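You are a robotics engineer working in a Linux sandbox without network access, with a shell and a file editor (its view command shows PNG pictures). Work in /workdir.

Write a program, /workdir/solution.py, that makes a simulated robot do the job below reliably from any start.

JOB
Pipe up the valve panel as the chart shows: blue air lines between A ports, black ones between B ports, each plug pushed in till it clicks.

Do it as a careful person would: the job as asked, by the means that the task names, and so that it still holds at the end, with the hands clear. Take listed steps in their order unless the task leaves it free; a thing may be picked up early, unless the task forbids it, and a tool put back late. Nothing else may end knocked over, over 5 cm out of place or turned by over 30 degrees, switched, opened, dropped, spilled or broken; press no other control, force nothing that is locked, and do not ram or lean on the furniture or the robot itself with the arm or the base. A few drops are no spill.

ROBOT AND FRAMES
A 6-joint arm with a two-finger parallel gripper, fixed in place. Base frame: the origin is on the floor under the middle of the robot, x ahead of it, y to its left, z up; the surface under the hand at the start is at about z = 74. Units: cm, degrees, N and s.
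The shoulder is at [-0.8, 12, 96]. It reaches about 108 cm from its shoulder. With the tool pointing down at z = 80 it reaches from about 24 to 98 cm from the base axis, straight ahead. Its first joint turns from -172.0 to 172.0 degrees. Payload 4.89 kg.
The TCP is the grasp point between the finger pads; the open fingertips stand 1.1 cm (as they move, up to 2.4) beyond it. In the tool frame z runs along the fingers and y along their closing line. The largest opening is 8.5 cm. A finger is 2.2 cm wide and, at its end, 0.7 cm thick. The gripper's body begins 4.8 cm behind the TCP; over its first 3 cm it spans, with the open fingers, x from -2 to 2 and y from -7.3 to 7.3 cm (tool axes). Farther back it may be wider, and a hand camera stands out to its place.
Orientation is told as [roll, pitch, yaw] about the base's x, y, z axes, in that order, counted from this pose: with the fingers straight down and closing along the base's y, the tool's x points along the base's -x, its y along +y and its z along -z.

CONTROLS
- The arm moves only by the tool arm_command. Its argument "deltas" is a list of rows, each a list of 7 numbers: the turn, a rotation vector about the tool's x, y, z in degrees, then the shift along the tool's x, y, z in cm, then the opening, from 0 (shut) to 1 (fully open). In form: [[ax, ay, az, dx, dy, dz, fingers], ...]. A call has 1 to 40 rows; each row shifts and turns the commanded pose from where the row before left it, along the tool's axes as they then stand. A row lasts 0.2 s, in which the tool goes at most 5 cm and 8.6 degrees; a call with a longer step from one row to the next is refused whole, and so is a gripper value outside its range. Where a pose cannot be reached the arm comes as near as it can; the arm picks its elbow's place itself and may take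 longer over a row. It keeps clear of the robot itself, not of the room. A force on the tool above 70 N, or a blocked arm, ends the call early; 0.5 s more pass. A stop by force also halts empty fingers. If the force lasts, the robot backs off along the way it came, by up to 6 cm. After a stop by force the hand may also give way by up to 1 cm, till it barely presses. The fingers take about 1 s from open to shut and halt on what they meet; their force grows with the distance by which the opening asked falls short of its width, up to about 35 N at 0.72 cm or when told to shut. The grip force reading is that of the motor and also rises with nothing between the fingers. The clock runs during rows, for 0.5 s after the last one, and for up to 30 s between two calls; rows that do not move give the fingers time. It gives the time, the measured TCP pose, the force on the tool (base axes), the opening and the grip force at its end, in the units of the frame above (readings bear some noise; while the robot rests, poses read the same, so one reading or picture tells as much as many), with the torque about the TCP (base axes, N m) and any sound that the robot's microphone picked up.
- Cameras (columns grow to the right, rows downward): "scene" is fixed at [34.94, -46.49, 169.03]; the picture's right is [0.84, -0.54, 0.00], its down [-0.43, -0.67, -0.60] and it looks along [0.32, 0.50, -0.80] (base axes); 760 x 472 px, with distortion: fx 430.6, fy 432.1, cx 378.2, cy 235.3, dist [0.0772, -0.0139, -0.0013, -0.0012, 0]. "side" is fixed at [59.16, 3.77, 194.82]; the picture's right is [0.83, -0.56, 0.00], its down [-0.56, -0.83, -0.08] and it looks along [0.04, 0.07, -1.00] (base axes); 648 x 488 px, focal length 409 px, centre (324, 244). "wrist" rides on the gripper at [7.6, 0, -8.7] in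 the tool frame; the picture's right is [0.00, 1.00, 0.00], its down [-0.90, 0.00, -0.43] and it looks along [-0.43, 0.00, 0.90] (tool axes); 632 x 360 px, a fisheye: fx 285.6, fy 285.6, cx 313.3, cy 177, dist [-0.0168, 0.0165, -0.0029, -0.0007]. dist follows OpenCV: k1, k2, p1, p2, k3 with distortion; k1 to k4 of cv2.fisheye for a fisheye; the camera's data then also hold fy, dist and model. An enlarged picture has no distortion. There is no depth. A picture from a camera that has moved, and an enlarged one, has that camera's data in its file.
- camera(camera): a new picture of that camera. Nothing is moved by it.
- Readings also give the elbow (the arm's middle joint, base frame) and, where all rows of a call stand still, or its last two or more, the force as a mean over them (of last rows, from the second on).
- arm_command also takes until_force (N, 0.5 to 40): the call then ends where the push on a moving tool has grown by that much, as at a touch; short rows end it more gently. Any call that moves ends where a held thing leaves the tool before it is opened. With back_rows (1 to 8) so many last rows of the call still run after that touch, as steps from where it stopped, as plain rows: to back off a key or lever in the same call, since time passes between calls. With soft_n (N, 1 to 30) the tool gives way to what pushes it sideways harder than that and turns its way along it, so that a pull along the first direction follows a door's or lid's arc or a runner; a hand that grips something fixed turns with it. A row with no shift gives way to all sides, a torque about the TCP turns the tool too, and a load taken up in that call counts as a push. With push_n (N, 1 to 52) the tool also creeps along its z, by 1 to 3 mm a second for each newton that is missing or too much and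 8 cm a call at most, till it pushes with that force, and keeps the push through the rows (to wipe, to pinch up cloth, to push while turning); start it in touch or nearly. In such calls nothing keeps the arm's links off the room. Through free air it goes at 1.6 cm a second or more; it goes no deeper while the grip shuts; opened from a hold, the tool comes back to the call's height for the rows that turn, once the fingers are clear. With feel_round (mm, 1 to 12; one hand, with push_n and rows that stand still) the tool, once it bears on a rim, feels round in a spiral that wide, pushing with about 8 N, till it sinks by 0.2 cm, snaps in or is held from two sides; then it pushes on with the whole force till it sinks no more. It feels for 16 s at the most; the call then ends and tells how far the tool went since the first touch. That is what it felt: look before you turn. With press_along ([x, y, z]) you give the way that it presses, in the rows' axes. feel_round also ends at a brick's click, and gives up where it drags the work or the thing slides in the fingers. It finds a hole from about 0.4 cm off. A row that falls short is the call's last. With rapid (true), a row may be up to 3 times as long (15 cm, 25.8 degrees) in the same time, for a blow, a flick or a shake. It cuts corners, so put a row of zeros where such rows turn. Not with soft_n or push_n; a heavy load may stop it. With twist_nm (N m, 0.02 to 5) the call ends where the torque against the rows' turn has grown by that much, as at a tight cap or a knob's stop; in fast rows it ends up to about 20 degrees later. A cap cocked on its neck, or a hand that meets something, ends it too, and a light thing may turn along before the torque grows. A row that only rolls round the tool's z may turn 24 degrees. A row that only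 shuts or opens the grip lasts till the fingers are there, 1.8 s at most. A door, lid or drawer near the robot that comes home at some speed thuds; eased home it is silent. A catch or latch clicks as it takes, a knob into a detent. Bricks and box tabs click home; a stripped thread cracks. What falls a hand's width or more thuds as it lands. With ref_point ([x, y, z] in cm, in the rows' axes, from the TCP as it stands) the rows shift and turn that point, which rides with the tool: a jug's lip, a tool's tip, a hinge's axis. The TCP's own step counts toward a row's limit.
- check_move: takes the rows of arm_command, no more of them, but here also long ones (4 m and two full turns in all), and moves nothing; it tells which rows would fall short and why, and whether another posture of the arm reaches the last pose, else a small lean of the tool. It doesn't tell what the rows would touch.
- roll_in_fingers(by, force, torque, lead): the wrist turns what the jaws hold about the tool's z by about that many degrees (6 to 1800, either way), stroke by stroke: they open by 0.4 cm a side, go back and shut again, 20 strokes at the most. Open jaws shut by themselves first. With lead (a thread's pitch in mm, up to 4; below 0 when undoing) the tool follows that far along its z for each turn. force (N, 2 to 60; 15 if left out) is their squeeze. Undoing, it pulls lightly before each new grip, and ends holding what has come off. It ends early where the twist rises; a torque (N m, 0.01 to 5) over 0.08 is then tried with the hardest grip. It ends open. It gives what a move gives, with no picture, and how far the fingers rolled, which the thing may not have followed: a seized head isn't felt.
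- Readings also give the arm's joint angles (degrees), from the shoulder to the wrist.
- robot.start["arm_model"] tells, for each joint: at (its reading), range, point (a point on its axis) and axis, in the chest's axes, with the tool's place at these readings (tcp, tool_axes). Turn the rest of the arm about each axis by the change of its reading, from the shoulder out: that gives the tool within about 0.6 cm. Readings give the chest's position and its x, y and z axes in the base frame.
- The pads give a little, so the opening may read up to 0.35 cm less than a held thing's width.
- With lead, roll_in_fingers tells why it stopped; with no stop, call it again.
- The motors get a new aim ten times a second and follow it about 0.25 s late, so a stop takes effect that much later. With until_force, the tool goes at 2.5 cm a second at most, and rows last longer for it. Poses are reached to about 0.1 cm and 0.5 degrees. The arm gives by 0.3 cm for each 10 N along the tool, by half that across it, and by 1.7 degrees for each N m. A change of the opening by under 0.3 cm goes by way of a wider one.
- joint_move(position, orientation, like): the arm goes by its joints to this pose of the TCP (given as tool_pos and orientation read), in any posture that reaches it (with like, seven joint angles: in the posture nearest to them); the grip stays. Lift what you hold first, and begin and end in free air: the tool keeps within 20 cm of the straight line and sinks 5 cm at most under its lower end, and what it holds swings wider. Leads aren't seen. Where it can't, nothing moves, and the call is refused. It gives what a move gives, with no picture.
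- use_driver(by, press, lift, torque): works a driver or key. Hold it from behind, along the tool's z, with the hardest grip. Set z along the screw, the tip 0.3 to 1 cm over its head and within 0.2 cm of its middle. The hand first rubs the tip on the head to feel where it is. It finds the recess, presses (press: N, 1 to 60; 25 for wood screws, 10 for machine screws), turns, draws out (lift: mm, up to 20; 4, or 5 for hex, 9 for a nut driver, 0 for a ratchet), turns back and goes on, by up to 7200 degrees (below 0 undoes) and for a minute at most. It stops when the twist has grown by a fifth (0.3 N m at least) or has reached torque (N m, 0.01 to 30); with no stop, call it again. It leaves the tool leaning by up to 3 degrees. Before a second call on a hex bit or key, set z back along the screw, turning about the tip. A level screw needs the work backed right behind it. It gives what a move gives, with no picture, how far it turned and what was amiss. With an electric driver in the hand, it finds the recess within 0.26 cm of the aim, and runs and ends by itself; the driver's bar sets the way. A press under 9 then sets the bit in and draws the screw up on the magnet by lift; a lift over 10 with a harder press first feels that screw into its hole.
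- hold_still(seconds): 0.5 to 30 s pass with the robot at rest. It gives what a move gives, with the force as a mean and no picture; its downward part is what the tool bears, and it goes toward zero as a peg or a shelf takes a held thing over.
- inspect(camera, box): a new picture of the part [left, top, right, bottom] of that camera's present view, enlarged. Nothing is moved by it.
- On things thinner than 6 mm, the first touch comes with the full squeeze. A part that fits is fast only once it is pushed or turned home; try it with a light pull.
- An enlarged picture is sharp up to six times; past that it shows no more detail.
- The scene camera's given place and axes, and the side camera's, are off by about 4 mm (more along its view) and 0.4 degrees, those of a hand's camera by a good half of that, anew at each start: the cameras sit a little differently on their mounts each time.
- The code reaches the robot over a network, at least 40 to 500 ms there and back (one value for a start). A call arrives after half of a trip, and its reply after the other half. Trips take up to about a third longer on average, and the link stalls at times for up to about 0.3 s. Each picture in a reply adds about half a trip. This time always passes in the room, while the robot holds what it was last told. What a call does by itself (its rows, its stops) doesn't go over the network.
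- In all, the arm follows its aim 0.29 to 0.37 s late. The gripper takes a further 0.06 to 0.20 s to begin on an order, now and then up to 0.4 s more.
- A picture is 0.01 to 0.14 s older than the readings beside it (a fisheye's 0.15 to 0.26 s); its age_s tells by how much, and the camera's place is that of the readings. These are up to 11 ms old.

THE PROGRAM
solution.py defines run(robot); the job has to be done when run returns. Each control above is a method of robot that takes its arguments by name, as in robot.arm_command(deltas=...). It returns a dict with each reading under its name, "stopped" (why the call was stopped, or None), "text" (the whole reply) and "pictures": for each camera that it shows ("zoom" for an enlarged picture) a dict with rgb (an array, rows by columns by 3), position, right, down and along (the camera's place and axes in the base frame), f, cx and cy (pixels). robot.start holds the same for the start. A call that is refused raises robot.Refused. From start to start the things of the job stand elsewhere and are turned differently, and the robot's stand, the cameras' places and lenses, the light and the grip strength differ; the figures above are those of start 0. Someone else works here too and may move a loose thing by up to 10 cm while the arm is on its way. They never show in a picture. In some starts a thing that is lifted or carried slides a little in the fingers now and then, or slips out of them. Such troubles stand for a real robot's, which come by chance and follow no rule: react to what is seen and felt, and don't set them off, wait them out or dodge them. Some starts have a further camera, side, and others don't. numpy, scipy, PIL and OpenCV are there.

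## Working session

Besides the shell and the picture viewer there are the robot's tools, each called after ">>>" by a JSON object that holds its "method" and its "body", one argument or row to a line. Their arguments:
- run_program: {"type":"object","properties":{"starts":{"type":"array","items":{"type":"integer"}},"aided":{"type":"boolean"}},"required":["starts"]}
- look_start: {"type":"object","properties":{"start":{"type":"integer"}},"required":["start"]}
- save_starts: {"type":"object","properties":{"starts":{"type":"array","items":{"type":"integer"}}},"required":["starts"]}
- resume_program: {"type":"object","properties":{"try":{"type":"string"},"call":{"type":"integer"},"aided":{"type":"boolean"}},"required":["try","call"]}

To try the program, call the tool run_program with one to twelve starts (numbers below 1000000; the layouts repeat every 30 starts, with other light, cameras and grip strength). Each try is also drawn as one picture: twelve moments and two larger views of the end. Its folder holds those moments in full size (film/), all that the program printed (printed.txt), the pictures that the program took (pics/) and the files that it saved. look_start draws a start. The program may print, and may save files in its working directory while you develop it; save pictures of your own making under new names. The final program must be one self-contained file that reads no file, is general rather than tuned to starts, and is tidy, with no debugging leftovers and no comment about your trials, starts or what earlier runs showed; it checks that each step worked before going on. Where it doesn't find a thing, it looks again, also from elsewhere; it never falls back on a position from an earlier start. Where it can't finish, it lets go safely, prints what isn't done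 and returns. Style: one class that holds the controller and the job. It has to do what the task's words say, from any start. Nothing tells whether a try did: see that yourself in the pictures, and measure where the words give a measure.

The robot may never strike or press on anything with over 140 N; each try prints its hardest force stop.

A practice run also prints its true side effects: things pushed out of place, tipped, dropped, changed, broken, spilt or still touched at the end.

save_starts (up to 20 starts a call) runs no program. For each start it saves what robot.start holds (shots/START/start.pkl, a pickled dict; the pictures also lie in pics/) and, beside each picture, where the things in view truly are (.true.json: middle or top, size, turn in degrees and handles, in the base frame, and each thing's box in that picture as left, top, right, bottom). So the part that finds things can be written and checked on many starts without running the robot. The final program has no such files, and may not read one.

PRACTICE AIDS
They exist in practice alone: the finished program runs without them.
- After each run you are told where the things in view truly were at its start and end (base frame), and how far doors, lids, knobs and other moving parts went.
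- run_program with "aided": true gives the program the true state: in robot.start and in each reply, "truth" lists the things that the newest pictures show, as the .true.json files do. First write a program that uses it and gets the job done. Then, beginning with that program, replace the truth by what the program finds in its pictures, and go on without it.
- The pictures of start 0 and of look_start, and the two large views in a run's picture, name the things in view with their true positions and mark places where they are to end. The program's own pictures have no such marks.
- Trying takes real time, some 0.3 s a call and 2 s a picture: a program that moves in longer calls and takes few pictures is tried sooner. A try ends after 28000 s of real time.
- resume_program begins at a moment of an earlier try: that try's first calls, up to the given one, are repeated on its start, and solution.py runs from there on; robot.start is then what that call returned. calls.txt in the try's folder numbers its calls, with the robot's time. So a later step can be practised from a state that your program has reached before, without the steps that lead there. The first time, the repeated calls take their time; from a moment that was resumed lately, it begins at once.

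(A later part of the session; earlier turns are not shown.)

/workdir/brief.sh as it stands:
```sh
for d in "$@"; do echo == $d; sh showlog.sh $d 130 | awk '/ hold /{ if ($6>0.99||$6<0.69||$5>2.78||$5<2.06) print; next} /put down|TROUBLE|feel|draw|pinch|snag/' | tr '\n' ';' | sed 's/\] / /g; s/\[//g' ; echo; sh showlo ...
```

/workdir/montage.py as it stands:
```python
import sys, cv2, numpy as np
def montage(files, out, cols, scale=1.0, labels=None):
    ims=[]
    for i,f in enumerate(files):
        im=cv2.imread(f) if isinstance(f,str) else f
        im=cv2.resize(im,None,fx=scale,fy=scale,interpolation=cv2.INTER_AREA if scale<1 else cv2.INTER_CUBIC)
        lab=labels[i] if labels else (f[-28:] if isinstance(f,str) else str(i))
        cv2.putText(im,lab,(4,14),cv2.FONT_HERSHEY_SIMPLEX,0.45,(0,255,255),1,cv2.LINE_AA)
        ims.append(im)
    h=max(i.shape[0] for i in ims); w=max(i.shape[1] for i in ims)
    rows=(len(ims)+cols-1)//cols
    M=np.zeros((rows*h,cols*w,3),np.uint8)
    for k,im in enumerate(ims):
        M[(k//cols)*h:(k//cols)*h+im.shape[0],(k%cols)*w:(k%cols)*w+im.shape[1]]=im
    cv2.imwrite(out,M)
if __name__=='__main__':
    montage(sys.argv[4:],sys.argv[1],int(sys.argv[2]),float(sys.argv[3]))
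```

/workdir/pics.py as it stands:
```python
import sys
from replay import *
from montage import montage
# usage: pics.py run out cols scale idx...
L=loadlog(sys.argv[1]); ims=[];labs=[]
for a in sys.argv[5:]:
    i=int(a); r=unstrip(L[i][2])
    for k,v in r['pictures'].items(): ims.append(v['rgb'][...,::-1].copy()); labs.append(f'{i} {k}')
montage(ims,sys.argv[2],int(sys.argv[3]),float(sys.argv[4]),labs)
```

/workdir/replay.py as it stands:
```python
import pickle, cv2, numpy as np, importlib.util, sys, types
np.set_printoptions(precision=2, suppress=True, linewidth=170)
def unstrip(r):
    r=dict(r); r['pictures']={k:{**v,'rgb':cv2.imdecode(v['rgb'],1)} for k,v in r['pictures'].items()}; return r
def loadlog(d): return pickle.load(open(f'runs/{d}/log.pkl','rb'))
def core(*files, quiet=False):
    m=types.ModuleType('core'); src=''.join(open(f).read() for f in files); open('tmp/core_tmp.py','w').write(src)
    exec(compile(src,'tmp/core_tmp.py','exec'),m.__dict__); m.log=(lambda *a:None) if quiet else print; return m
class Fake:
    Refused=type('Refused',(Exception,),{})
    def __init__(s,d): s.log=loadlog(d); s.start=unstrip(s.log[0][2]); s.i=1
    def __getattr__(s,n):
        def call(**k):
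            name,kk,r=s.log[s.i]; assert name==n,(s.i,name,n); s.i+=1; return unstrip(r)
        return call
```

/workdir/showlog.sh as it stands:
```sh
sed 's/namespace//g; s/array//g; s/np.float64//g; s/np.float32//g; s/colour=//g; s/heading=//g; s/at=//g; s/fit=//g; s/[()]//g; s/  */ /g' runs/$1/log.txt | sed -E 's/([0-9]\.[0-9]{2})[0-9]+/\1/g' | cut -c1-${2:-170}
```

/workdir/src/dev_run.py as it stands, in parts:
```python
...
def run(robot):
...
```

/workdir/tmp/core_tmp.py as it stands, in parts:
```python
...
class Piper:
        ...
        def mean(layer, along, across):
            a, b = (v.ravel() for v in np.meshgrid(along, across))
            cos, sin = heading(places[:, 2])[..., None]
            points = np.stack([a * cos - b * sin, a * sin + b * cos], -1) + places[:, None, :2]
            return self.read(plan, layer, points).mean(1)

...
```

View /workdir/tmp/m.png

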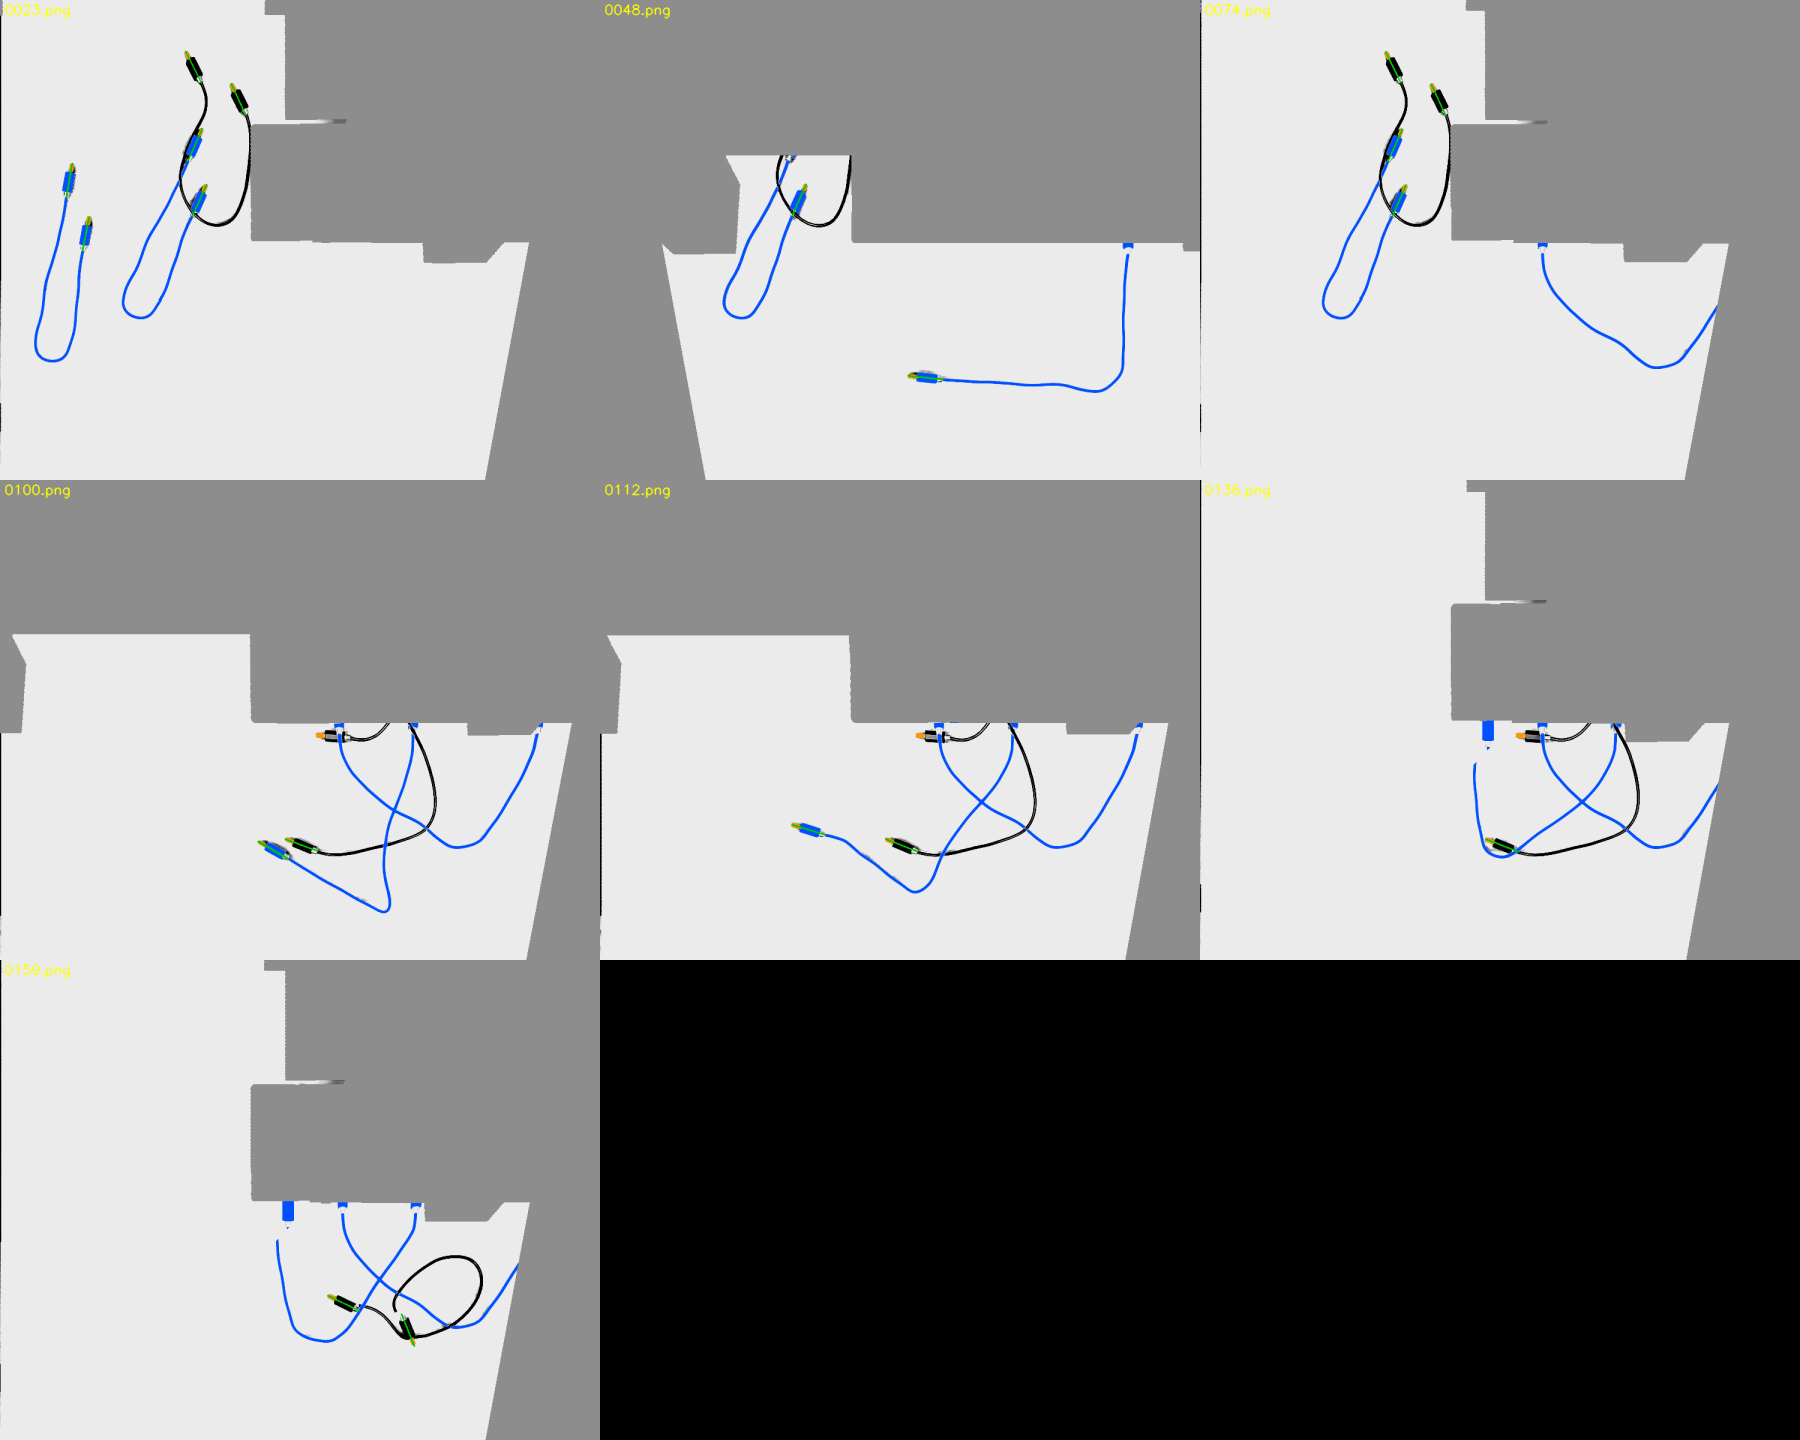

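```bash
cd /workdir; sh brief.sh 016_start42 016_start43 016_start44 016_start45 016_start46 016_start47 016_start48 016_start49 016_start50 016_start53 016_start54 | cut -c1-1500; ls runs/016_start55/pics | grep png | tr '\n' ' '
```

```text
== 016_start42
192 0 hold 1.72 2.76 1.04;192 0 put down  -8. -14. 76.5 0. 0. ];319 780 TROUBLE a move ended early stopped in row 26: the held thing left the tool; the commanded pose is now the measured one;
0.98/0.05 0.95/-0.00 0.94/0.01 0.96/0.01 0.94/0.01 0.94/-0.00 0.92/-0.00 0.91/-0.02 0.90/-0.00 0.90/-0.00 0.91/-0.00 0.95/0.01 
== 016_start43
294 752 pinch  7.05 -32.23 76.5 12. 0.   7.13 -32.36 76.51 0.29  0.01 -0.16 -0.02 41.4;
0.92/-0.00 0.92/-0.02 0.94/0.01 0.92/-0.02 0.91/-0.02 0.91/-0.02 0.93/-0.00 0.91/-0.04 0.87/-0.04 0.89/-0.04 0.91/-0.02 0.90/-0.04 
== 016_start44

0.94/0.01 0.93/-0.00 0.92/-0.00 0.94/0.01 0.91/-0.00 0.94/-0.00 0.87/-0.04 0.89/-0.04 0.88/-0.02 0.89/-0.04 0.90/-0.00 0.91/-0.02 
== 016_start45
128 327 pinch 15.39 31.03 76.5 -9. 0.  15.49 30.98 76.55 0.28 -0.05 0.04 0.07 26.9;231 0 draw in -21.96 6.37 76.5 52. 0.  22.0 -11. -6.43 11.30;236 640 pinch -21.96 6.37 76.5 52. 0.  -21.92 6.29 76.54 0.25  0.22 -0.16 0.05 27.2;243 0 draw in -12.74 -11. 76.5 -2. 0.  32.0 -14. -13.3 14.89;248 680 pinch -12.74 -11. 76.5 -2. 0.  -12.7 -10.96 76.55 0.27 -0.02 -0.18 0.08 26.9;255 0 draw in -11.28 -10.16 76.5 -17. 0.  32.0 -14. -13.3 14.89;260 720 pinch -11.28 -10.16 76.5 -17. 0.  -11.2 -10.18 76.53 0.23 -0.12 0.04 0.04 26.6;267 0 draw in -13.64 -9.37 76.5 -34. 0.  34.0 -17.58 -14.54 12.89;272 760 pinch -13.64 -9.37 76.5 -34. 0.  -13.64 -9.33 76.54 0.3 -0.12 -0. -0.09 27.0;279 0 draw in -15.56 -11.57 76.5 -33. 0.  32.0 -16. -13.3 14.89;285 801 pinch -15.56 -11.57 76.5 -33. 0.  -15.55 -11.55 76.55 0.22  0.09 0.01 -0.21 26.7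;292 0 draw in -16.99 -7.39 76.5 -40. 0.  35.0 -18. -13.3 11.89;297 840 pinch -16.99 -7.39 76.5 -40. 0.  -16.98 -7.36 76.54 0.28  0.05 -0.21 -0.07 26.4;304 0 draw in -17.11 -9.53 76.5 -59. 0.  35.0 -18. -13.3 11.89;309 879 pinch -17.11 -9.53 76.5 -59. 0.  -17.14 -9.52 76.54 0.28 -0.12 0.11 0.02 27.0;316 0 draw in -9.44 -5.48 76.5 47. 0.  21.0 -12.73 -4.58 10.92;321 916 pinch -9.44 -5.48 76.5 47. 0.  -9.43 -5.56 76.55 0.25  0.06 0.16 -0.14 26.8;328 0 draw in -19.65 -0.42 76.5 -2. 0.  26.0 -14.93 -8.22 12.81;333 952 pinch -19.65 -0.42 76.5 -2. 0.  -19.63 -0.38 76.54 0.01 -0.07 0.15 -0.06 26.6;367 0 hold 1.54 3.22 1.68;367 0 put down  -8. -18. 76.5 -0. 0. ];
0.92/0.01 0.92/-0.02 0.92/-0.00 1.00/0.11 0.89/-0.02 0.89/-0.04 0.95/0.01 0.95/0.01 0.93/0.01 0.91/-0.00 0.95/0.01 0.95/-0.00 
== 016_start46

0.91/0.01 0.96/-0.00 0.93/0.01 0.93/-0.02 0.92/-0.00 0.89/-0.02 0.91/-0.00 0.92/-0.02 0.90/-0.02 0.93/-0.02 0.89/-0.02 0.92/-0.02 
== 016_start47
288 672 pinch  17.01 -39.44 76.5 28. 0.   17.03 -39.43 76.64 0.34  0.11 -0.1 0.05 37.9;
0.96/0.03 0.88/0.07 0.98/0.05 0.99/0.07 0.99/0.05 0.98/0.03 0.95/0.03 0.95/0.01 0.95/0.03 0.98/0.09 0.97/0.05 0.99/0.05 
== 016_start48

0.98/0.05 0.99/0.05 0.97/0.03 0.95/0.01 0.96/0.03 0.88/0.01 0.95/0.03 0.94/-0.00 0.94/0.03 0.95/0.01 0.92/-0.00 0.95/0.01 
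== 016_start49
55 132 TROUBLE a move ended early stopped in row 2: the force on the tool passed its limit at 70 N the readings are from after t;
0.92/-0.00 0.94/-0.00 0.91/-0.00 0.91/-0.00 0.91/-0.02 0.91/-0.02 0.90/-0.00 0.90/-0.02 0.90/-0.00 0.90/-0.02 0.90/-0.02 0.89/-0.04 
== 016_start50
194 0 hold 1.88 2.98 1.09;194 0 put down  -8. -14. 76.5 -0. 0. ];291 0 hold 1.92 2.84 0.91;291 0 put down  -8. -14. 76.5 -0. 0. ];
1.00/0.11 0.90/-0.04 0.90/-0.02 0.90/-0.04 0.91/-0.02 0.90/-0.02 0.91/-0.02 0.89/-0.06 0.91/-0.02 0.89/-0.04 0.92/-0.02 0.93/-0.02 
== 016_start53
128 301 pinch  13.18 33.3 76.5 -31. 0.  13.25 33.23 76.6  0.29 -0.17 -0.19 -0.08 33.4;
0.96/0.03 0.99/0.03 0.95/0.03 0.96/0.01 0.99/0.05 0.95/0.01 0.90/-0.00 0.94/-0.00 0.93/0.01 0.90/-0.02 0.92/-0.00 0.93/-0.00 
== 016_start54
107 275 TROUBLE a move ended early stopped in row 6: the held thing left the tool; the commanded pose is now the measured one;302 763 pinch  4.84 -32.03 76.5 1. 0.   4.99 -32.08 76.45 0.26  0.1 -0.1 -0.07 27.9;
0.80/-0.08 0.85/-0.06 0.86/-0.02 0.86/-0.04 0.84/-0.04 0.83/-0.06 0.85/-0.04 0.89/-0.04 0.84/-0.04 0.89/-0.02 0.87/-0.02 0.90/-0.04 
000_scene.png 000_side.png 000_wrist.png 003_wrist.png 006_zoom.png 008_zoom.png 011_zoom.png 013_zoom.png 016_zoom.png 018_zoom.png 021_zoom.png 023_zoom.png 026_zoom.png 028_zoom.png 031_zoom.png 040_scene.png 043_scene.png 047_zoom.png 059_zoom.png 061_zoom.png 064_zoom.png 075_zoom.png 088_zoom.png 090_zoom.png 092_zoom.png 095_zoom.png 105_scene.png 107_scene.png 110_zoom.png 121_zoom.png 123_zoom.png 135_zoom.png 137_zoom.png 140_zoom.png 148_zoom.png 159_zoom.png 162_zoom.png 164_zoom.png 166_zoom.png 174_scene.png 176_scene.png 179_zoom.png 186_zoom.png 188_zoom.png 190_zoom.png 192_zoom.png 
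```

```bash
cd /workdir; P=runs/016_start55/pics; python3 montage.py tmp/m.png 4 0.7 $P/095_zoom.png $P/105_scene.png $P/107_scene.png $P/110_zoom.png $P/166_zoom.png $P/179_zoom.png $P/190_zoom.png $P/192_zoom.png; sh showlog.sh 016_start49 200 | awk '/^\[(4[0-9]|5[0-9]|6[0-9]) /'; python3 - <<'EOF'
from replay import *
L=loadlog('016_start49')
for i in range(50,60):
    n,k,r=L[i]
    if n=='arm_command': print(i,r['time'],len(k['deltas']),{a:b for a,b in k.items() if a!='deltas'},np.round(np.sum(k['deltas'],0),2),r['tool_pos'],r['orientation'],r['force'],r['gripper_width'],r.get('heard'),str(r['stopped'])[:50])
    else: print(i,n)
EOF
```

```text
[40 104] pull [-1.74 -9.99 79.47] [ 6.32 1.81 -1.71]
[47 0] trace 0 [ -2.08 -10.48 180. ] 5.73
[47 0] mate 8 [0, [-18.72, 14.54], 81.0, 0.99]
[47 0] costs 0.03 0.94
[49 0] pick 0, [-18.71, 14.59], 81.0, 1.0 0.0, 0.0 [-18.82 13.9 76.5 81. 0. ]
[55 132] TROUBLE a move ended early stopped in row 2: the force on the tool passed its limit at 70 N the readings are from after the stop; the commanded pose is now the measured one
[62 0] trace 0 [ -2.12 -10.47 180. ] 4.94
[62 0] mate 8 [0, [-16.97, 15.98], 92.0, 0.98]
[62 0] costs 0.05 0.92
[64 0] pick 0, [-16.98, 16.04], 92.0, 1.0 0.0, 0.0 [-16.95 15.34 76.5 92. 0. ]
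[68 162] shut 1.39 [-16.96 15.42 76.49] [-0.13 -0.26 1.7 ]
50 124.4 7 {} [ 0.    0.    0.    5.93  0.05 10.11  2.22] [38.91, 8.85, 78.1] [-0.4, 0.1, 80.7] [-0.5, 0.1, -0.5] 2.75 None None
51 126.2 5 {'until_force': 5} [0.   0.   0.   0.   0.   1.8  1.59] [38.93, 8.85, 76.39] [-0.5, 0.1, 80.7] [0.2, 0.1, 1.1] 2.75 None None
52 127.4 2 {} [0.   0.   0.   0.   0.   0.   0.64] [38.93, 8.85, 76.4] [-0.5, 0.1, 80.7] [-0.2, -0.1, 1.0] 2.75 None None
53 128.6 2 {} [ 0.    0.    0.    0.01  0.17 -0.04  0.64] [38.83, 8.9, 76.39] [-0.5, 0.1, 80.7] [-0.4, 0.0, 1.2] 2.75 None None
54 129.8 2 {} [ 0.    0.    0.    0.03  0.11 -0.05  0.64] [38.66, 8.88, 76.39] [-0.5, 0.1, 80.7] [-0.3, 0.3, 0.3] 2.75 None None
55 131.6 2 {} [0. 0. 0. 0. 0. 0. 0.] [38.61, 8.89, 76.43] [-0.4, 0.1, 80.7] [-4.9, 1.3, 16.0] 1.41 None stopped in row 2: the force on the tool passed its
56 136.4 5 {'until_force': 20} [ -0.4   -0.    -0.     0.02  -0.01 -10.     0.  ] [38.6, 8.9, 86.52] [0.1, 0.1, 80.7] [0.3, -0.5, 0.0] 1.41 None None
57 137.8 2 {} [0.   0.   0.   0.   0.   0.   0.64] [38.6, 8.9, 86.52] [0.1, 0.2, 80.7] [0.0, 0.6, -0.9] 2.72 thud None
58 139.4 4 {} [  0.     0.     0.     0.02   0.   -10.     1.27] [38.53, 8.92, 96.48] [0.0, 0.2, 80.7] [-0.6, -0.8, -0.8] 2.72 None None
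59 143.1 14 {} [ -5.61   7.76  80.52  -8.71   4.09 -10.19  14.  ] [42.86, 19.12, 106.2] [0.1, 7.7, -0.2] [1.1, -0.3, -0.3] 8.51 None None
```

View /workdir/tmp/m.png

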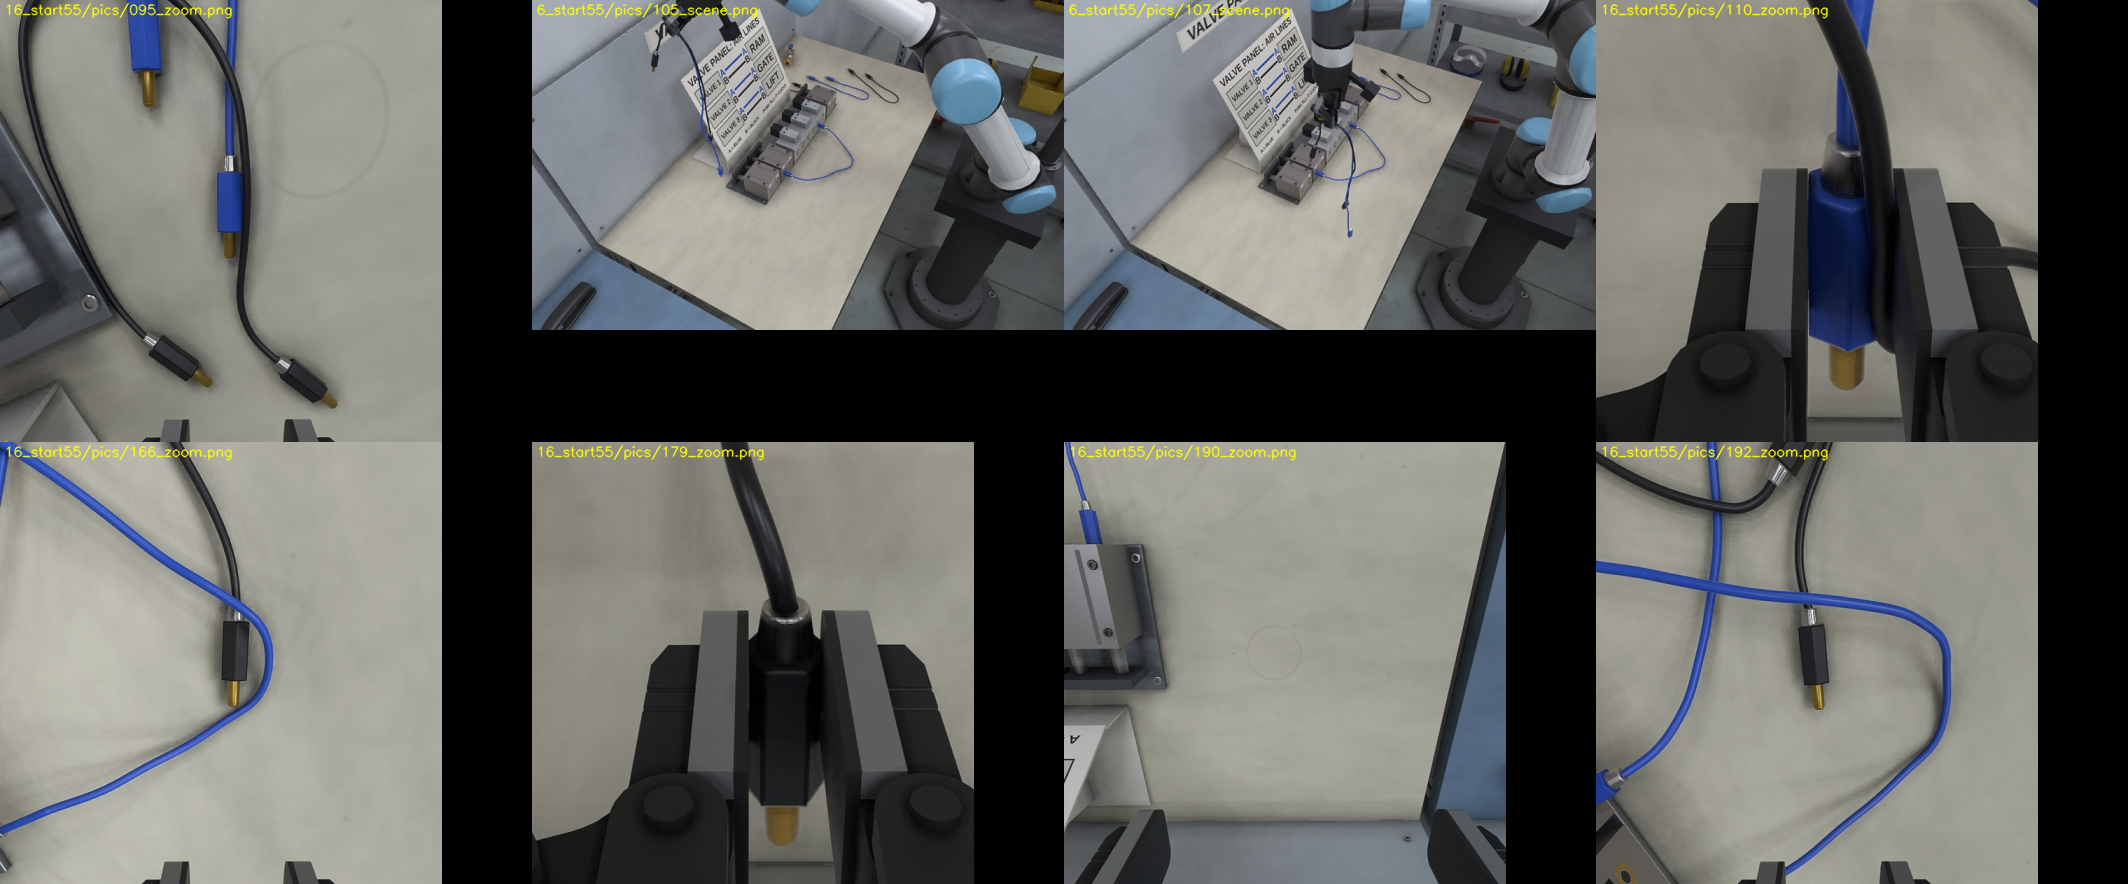

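```bash
cd /workdir; sh showlog.sh 016_start45 170 | awk '/^\[(19[0-9]|2[0-9][0-9]|3[0-8][0-9]) /' | grep -v "pinch\|pull\|push\|shut\|pre " | head -70; python3 - <<'EOF'
import cv2,glob
from montage import montage
fs=[f for f in sorted(glob.glob('runs/016_start45/plan_*.png')) if 195<int(f[-8:-4])<380]
ims=[cv2.imread(f)[330:850,450:1400] for f in fs]
montage(ims,'tmp/m.png',4,0.52,[f[-8:] for f in fs])
EOF
```

```text
[196 0] options []
[202 0] trace 0 [ 6.83 -36.35 180. ] 6.61
[202 0] trace 1 [ 11.21 -43.25 148. ] 4.76
[202 0] trace 1 [ -1.57 -30.76 156. ] 4.09
[202 0] options [2.5, 0, [ 9.13, -36.35], 3.0, 0, [ 2.5 , -39.71], 10.1, 0, 'hose', 0.9, 1, [ 13.16, -44.47], 1.4, 1, [ 20.56, -44.99], 7.9, 1, 'hose', 1.8, 1, [ 0.53, -3
[202 0] line 3, 9 3 [4.23, 1, 9, [-16. , 12.2], -6.42, -1, 3, [-18. , -13.3]]
[204 0] pick 1, [ 13.16, -44.51], -33.0, 0.94 0.0, 0.0 [ 12.57 -44.13 76.5 -33. 0. ]
[211 556] top [ 12.31 -44.14 137.9 0. -40. ]
[217 598] laid [-18. -13.3] [-13.7 -13.3 115.9 0. 0. ] 1.4
[219 0] hold 1.64 2.46 0.81
[231 0] trace 1 [ -2.12 11.19 180. ] 4.57
[231 0] mate 3 [1, [-20.62, -10.68], -102.0, 0.88]
[231 0] costs inf 5.52
[231 0] draw in [-21.96 6.37 76.5 52. 0. ] 22.0 [-11. -6.43] 11.30
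[243 0] trace 1 [ -2.1 11.18 180. ] 9.62
[243 0] mate 3 [1, [-21.98, -14.3 ], -127.0, 0.91]
[243 0] costs inf 0.02
[243 0] draw in [-12.74 -11. 76.5 -2. 0. ] 32.0 [-14. -13.3] 14.89
[255 0] trace 1 [ -2.12 11.17 180. ] 24.67
[255 0] mate 3 [1, [-21.26, -11.42], -145.0, 0.90]
[255 0] costs inf 0.17
[255 0] draw in [-11.28 -10.16 76.5 -17. 0. ] 32.0 [-14. -13.3] 14.89
[267 0] trace 1 [ -2.09 11.16 180. ] 12.76
[267 0] mate 3 [1, [-21.3 , -9.12], -160.0, 0.86]
[267 0] costs inf 0.72
[267 0] draw in [-13.64 -9.37 76.5 -34. 0. ] 34.0 [-17.58 -14.54] 12.89
[279 0] trace 1 [ -2.1 11.18 180. ] 7.28
[279 0] mate 3 [1, [-24.28, -10.44], -155.0, 0.85]
[279 0] costs inf 0.33
[279 0] draw in [-15.56 -11.57 76.5 -33. 0. ] 32.0 [-16. -13.3] 14.89
[292 0] trace 1 [ -2.13 11.19 180. ] 17.53
[292 0] mate 3 [1, [-22.63, -7.25], -170.0, 0.90]
[292 0] costs inf 0.4
[292 0] draw in [-16.99 -7.39 76.5 -40. 0. ] 35.0 [-18. -13.3] 11.89
[304 0] trace 1 [ -2.12 11.16 180. ] 6.68
[304 0] mate 3 [1, [-22.76, -6.18], 161.0, 0.93]
[304 0] costs inf 0.59
[304 0] draw in [-17.11 -9.53 76.5 -59. 0. ] 35.0 [-18. -13.3] 11.89
[316 0] trace 1 [ -2.11 11.18 180. ] 9.20
[316 0] mate 3 [1, [-23.11, -4.92], 154.0, 0.93]
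[316 0] costs inf 5.97
[316 0] draw in [-9.44 -5.48 76.5 47. 0. ] 21.0 [-12.73 -4.58] 10.92
[328 0] trace 1 [ -2.11 11.17 180. ] 31.17
[328 0] mate 3 [1, [-28.72, -1.17], -141.0, 0.95]
[328 0] costs inf 3.02
[328 0] draw in [-19.65 -0.42 76.5 -2. 0. ] 26.0 [-14.93 -8.22] 12.81
[340 0] trace 1 [ -2.12 11.18 180. ] 40.0
[358 0] trace 1 [ -2.13 11.18 180. ] 40.0
[358 0] trace 0 [ 6.78 -36.29 178. ] 4.47
[358 0] trace 1 [ -1.44 -30.8 156. ] 4.45
[358 0] trace 1 [-13.81 -12.94 324. ] 40.0
[358 0] mate 3 [1, [-15.67, -11.58], 144.0, 0.88]
[358 0] costs 7.55 0.68
[360 0] pick 1, [-15.88, -11.02], 157.0, 0.77 0.0, 0.0 [ -15.24 -11.3 76.5 -201.09 0. ]
[367 0] hold 1.54 3.22 1.68
[367 0] put down [ -8. -18. 76.5 -0. 0. ]
[375 0] trace 1 [ -2.1 11.18 180. ] 18.22
[375 0] mate 3 [1, [ -8.77, -19.77], -54.0, 0.86]
[375 0] costs 0.67 0.58
[377 0] pick 1, [ -8.78, -19.87], -53.0, 0.96 0.0, 0.0 [ -9.2 -19.31 76.5 -53. 0. ]
[384 0] hold 1.62 2.5 0.87
```

View /workdir/tmp/m.png

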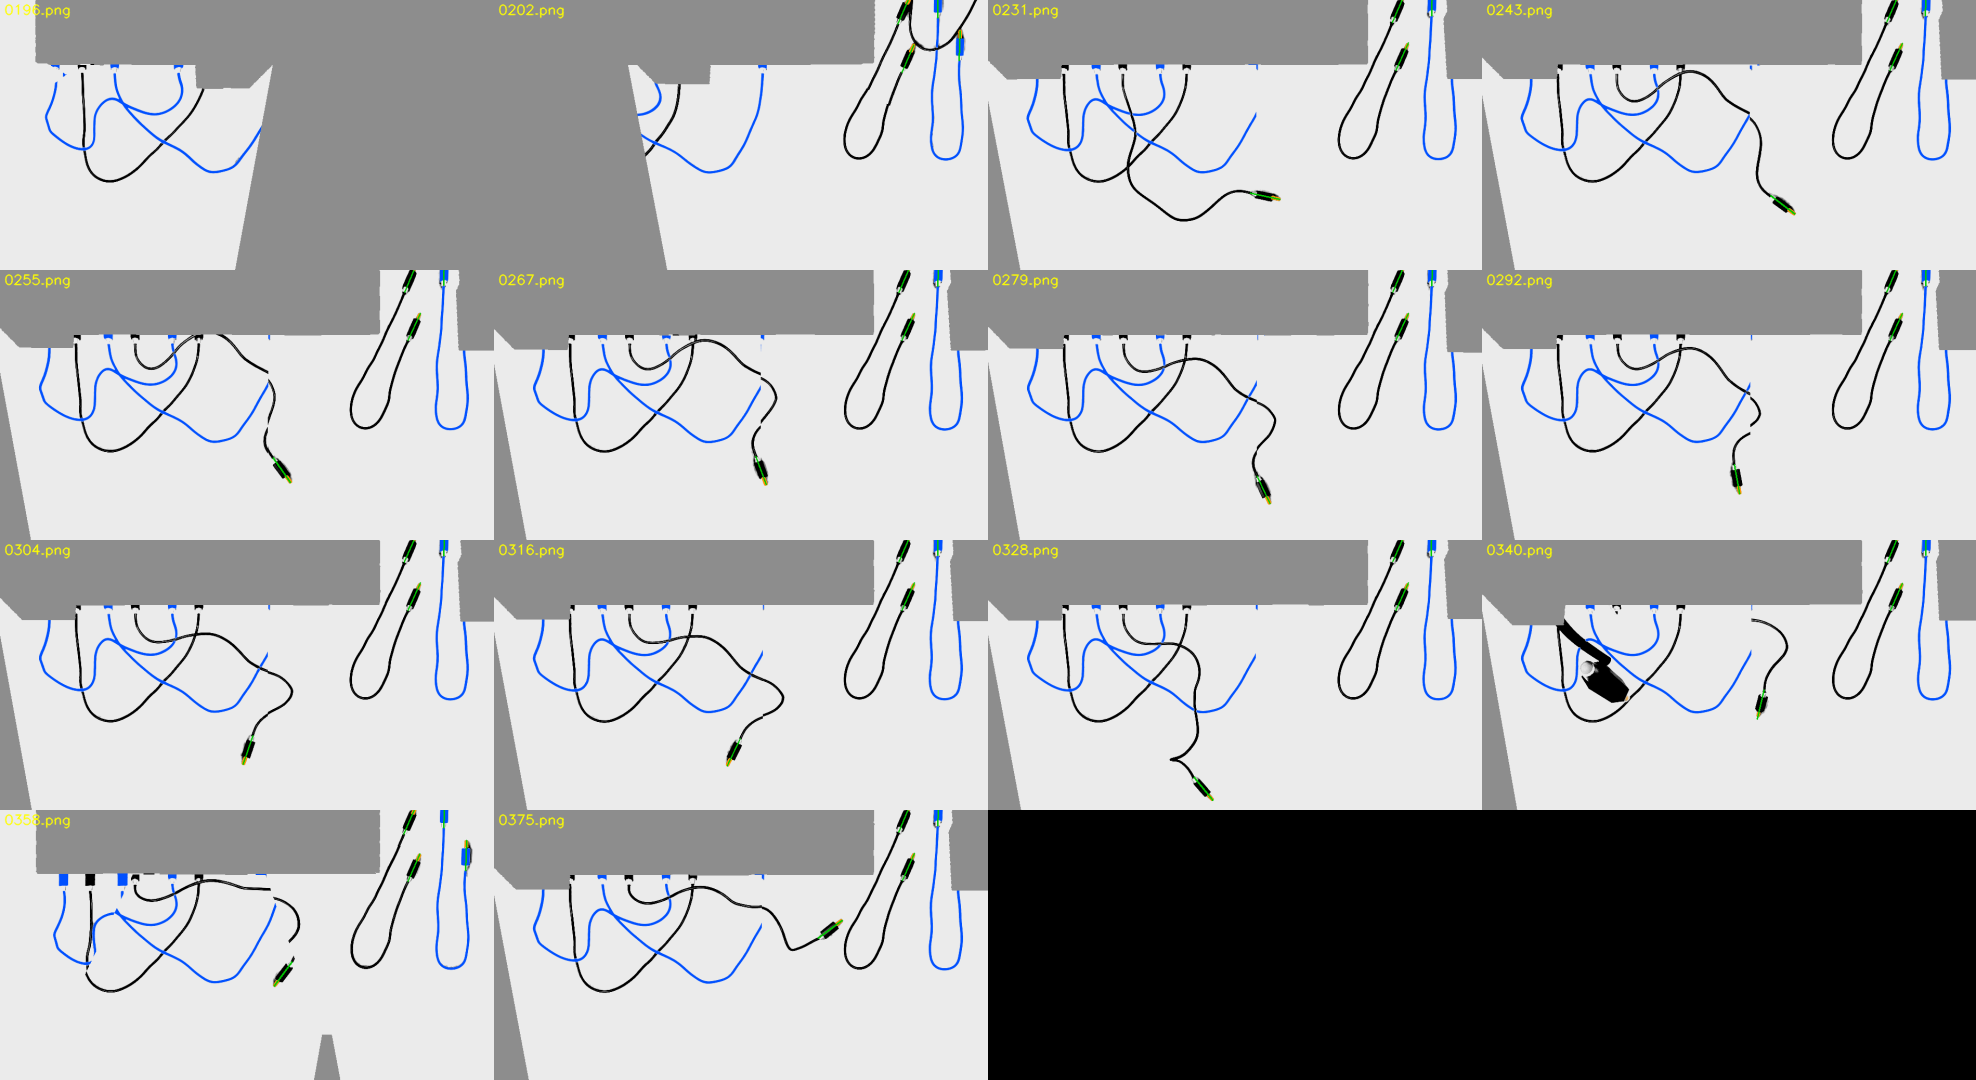

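```bash
cd /workdir; cat > stat1.py <<'EOF'
import re,glob,numpy as np,subprocess,sys
np.set_printoptions(precision=1,suppress=True,linewidth=200)
R=[]
for d in sorted(sum((glob.glob(f'runs/{a}_start*') for a in sys.argv[1:]),[])):
    t=subprocess.run(['sh','showlog.sh',d[5:],'300'],capture_output=True,text=True).stdout.split('\n')
    last=None
    for l in t:
        n=[float(x) for x in re.findall(r'-?\d+\.?\d*(?:e-?\d+)?',l)]
        if ' laid ' in l: last=n[2:]
        if 'put down' in l or 'TROUBLE' in l: last=None
        if ' mate ' in l and last and len(n)>6:
            side=np.sign(last[1]-[22.9,19.1,14.5,10.7,5.4,1.6,-2.3,-6.1,-10,-13.8,-19.1,-22.9][int(n[2])])
            R.append((last[0],last[1],last[2]-last[0],n[4]-last[0],side*(n[5]-last[1]),side*n[6],n[2])); last=None
R=np.array(R); print(len(R)); 
print('dx',np.percentile(R[:,3],[0,5,25,50,75,95,100])); print('dy out',np.percentile(R[:,4],[0,5,25,50,75,95,100])); print('head',np.percentile(R[:,5],[0,5,25,50,75,95,100]))
for p in np.unique(R[:,6]): q=R[R[:,6]==p]; print(p,len(q),q.mean(0),q.std(0))
EOF
python3 stat1.py 014 015 016; sh showlog.sh 016_start42 150 | awk '/^\[3[0-3][0-9] /';  sh showlog.sh 016_start54 150 | awk '/^\[(9[0-9]|1[01][0-9]) /'; python3 -c "
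from replay import *
print(loadlog('016_start42')[0][2]['arm_model']['range'])"
```

```text
140
dx [-7.3 -3.2 -2.  -1.1  0.2  2.2  4.8]
dy out [-10.8  -4.8  -2.3  -1.7   0.4   2.7   3.7]
head [-130.    60.    80.8   87.    91.   102.2  140. ]
3.0 23 [-18.4 -15.5   4.3  -2.2  -2.1  92.2   3. ] [2.4 2.1 0.  0.9 0.6 9.2 0. ]
4.0 24 [-18.2  30.9   4.3  -0.2  -2.   68.8   4. ] [ 2.6  2.3  0.   1.7  3.7 44.1  0. ]
5.0 23 [-18.3  27.6   4.3  -0.3  -0.   84.8   5. ] [1.2 1.2 0.  1.3 2.  9.9 0. ]
6.0 23 [-18.7 -28.    4.3  -1.3  -1.6  77.7   6. ] [ 1.8  2.   0.   1.9  1.9 46.4  0. ]
7.0 23 [-18.3 -31.8   4.3  -1.1  -1.4  87.8   7. ] [ 0.9  1.2  0.   2.   2.  13.4  0. ]
8.0 24 [-18.5  16.2   4.3  -0.1  -0.1  82.3   8. ] [2.  0.9 0.  1.  2.6 9.9 0. ]
[308 0] trace 1 [ 22.25 -35.16 217. ] 4.79
[308 0] options [17.9, 1, [ 24.09, -33.77], 5.3, 1, [ 20.88, -40.48], 8.2, 1, 'hose']
[308 0] line 7, 11 7 [1.30, 1, 11, [-22. , -2.9], -6.67, -1, 7, [-18. , -32.1]]
[310 0] pick 1, [ 20.86, -40.42], 36.0, 0.81 0.02, 0.0 [ 20.3 -40.84 76.75 36. 0. ]
[315 749] shut 1.36 [ 20.37 -40.78 76.88] [0.07 0.27 1.11]
[315 749] top [ 20.21 -40.83 137.9 0. -60. ]
[319 780] TROUBLE a move ended early stopped in row 26: the held thing left the tool; the commanded pose is now the measured one
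[328 0] trace 1 [ -8.32 -42.65 272. ] 40.0
[328 0] trace 1 [-16.43 -50.95 293. ] 40.0
[328 0] options [2.8, 1, [ -8.4 , -40.35], 11.5, 1, 'hose', 2.4, 1, [-17.32, -48.83], 11.3, 1, 'hose']
[328 0] line 7, 11 7 [1.29, 1, 11, [-22. , -0.9], -6.67, -1, 7, [-18. , -32.1]]
[330 0] pick 1, [-17.44, -48.72], 114.0, 0.96 0.0, 0.0 [-17.15 -49.36 76.5 108.51 0. ]
[334 812] shut 1.41 [-17.08 -49.45 76.54] [0. 0.01 0.06]
[334 812] top [-17.15 -49.36 137.9 0. -20. ]
[90 241] push {'snap', 'None'} [ -1.66 -10.07 79.54] [-3.7 -2.1 -0.7] True
[91 243] pull [ -1.68 -10.07 79.51] [ 4.62 -2.49 -2.47]
[98 0] trace 0 [ -2.11 -10.47 180. ] 6.83
[98 0] mate 8 [0, [-19.56, 8.6 ], 62.0, 0.96]
[98 0] costs 3.37 1.07
[100 0] pick 0, [-19.62, 8.56], 61.0, 1.0 0.12, 0.0 [-19.96 7.95 76.75 61. 0. ]
[105 271] shut 1.34 [-19.91 7.95 76.81] [ 0.1 -0.33 0.97]
[107 275] TROUBLE a move ended early stopped in row 6: the held thing left the tool; the commanded pose is now the measured one
[114 0] trace 0 [ -2.12 -10.47 180. ] 10.86
[114 0] mate 8 [0, [-15.98, 11.61], 67.0, 0.96]
[114 0] costs 3.56 1.56
[116 0] pick 0, [-16.01, 11.86], 68.0, 1.0 0.13, 0.0 [-16.27 11.22 76.75 68. 0. ]
[[-170.0, 170.0], [-95.0, 112.0], [0.0, 0.0], [2.0, 164.0], [-66.0, 273.0], [-170.0, 170.0], [-175.0, 175.0]]
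```

```bash
cd /workdir; python3 pics.py 016_start42 tmp/a.png 2 0.7 310 318;  python3 pics.py 016_start54 tmp/b.png 2 0.7 100 116; python3 - <<'EOF'
import cv2,glob
from montage import montage
montage(['tmp/a.png','tmp/b.png',cv2.resize(cv2.imread('runs/016_start42/plan_0308.png')[:,850:],None,fx=.6,fy=.6),cv2.resize(cv2.imread('runs/016_start42/plan_0328.png')[:,850:],None,fx=.6,fy=.6)],'tmp/m.png',2,1)
from replay import *
for d,a,b in (('016_start42',313,321),('016_start54',103,110)):
  L=loadlog(d)
  for i in range(a,b):
    n,k,r=L[i]
    if n=='arm_command': print(i,r['time'],len(k['deltas']),r['tool_pos'],r['orientation'],r['force'],r['gripper_width'],r['grasp_force'],r.get('heard'),str(r['stopped'])[:50])
EOF
```

```text
313 746.3 2 [82.93, -35.91, 76.92] [-0.4, -0.1, 35.8] [0.0, -0.2, -0.1] 2.74 0.1 None None
314 747.5 2 [82.84, -35.88, 76.79] [-0.4, -0.1, 35.8] [-0.1, 0.4, 0.0] 2.74 0.0 None None
315 749.0 2 [82.85, -35.85, 76.89] [-0.4, -0.2, 35.8] [0.2, 0.3, 1.7] 1.36 23.5 None None
316 750.3 3 [82.82, -35.85, 80.83] [-0.4, -0.1, 35.8] [-0.3, -0.4, 0.4] 1.29 23.6 None None
317 774.0 20 [82.36, -35.69, 138.07] [-0.5, -60.4, 0.4] [-0.1, -0.1, -1.3] 1.29 23.6 None None
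319 779.9 38 [54.95, -32.82, 129.46] [-0.1, -40.1, -0.1] [-0.1, 0.4, 0.2] 0.04 19.5 thud, thud stopped in row 26: the held thing left the tool; t
320 780.8 1 [55.03, -32.91, 129.45] [-0.1, -40.2, -0.1] [0.2, -0.1, -1.5] 0.04 19.5 None None
103 267.8 2 [42.68, 23.18, 76.81] [-0.3, -0.4, 61.2] [1.1, -0.2, 1.5] 2.78 0.1 None None
104 269.1 2 [42.53, 23.02, 76.81] [-0.3, -0.4, 61.2] [-0.1, -0.3, 0.5] 2.78 0.2 None None
105 270.8 2 [42.54, 23.01, 76.89] [-0.3, -0.4, 61.2] [0.8, -1.0, 2.5] 1.34 27.6 None None
106 272.7 5 [44.36, 21.02, 85.93] [-0.2, -0.4, 61.2] [0.6, 1.1, 0.4] 1.32 27.9 None None
107 274.6 15 [48.8, 25.1, 86.46] [0.0, -0.5, 32.3] [0.4, -0.1, -0.6] 0.02 22.5 None stopped in row 6: the held thing left the tool; th
108 276.3 1 [48.75, 25.02, 88.09] [0.0, -0.5, 32.7] [0.1, 0.6, 0.0] 0.02 23.0 None None
109 278.1 2 [48.76, 25.03, 88.08] [0.0, -0.5, 32.7] [-0.1, -0.1, 0.3] 2.7 0.1 None None
```

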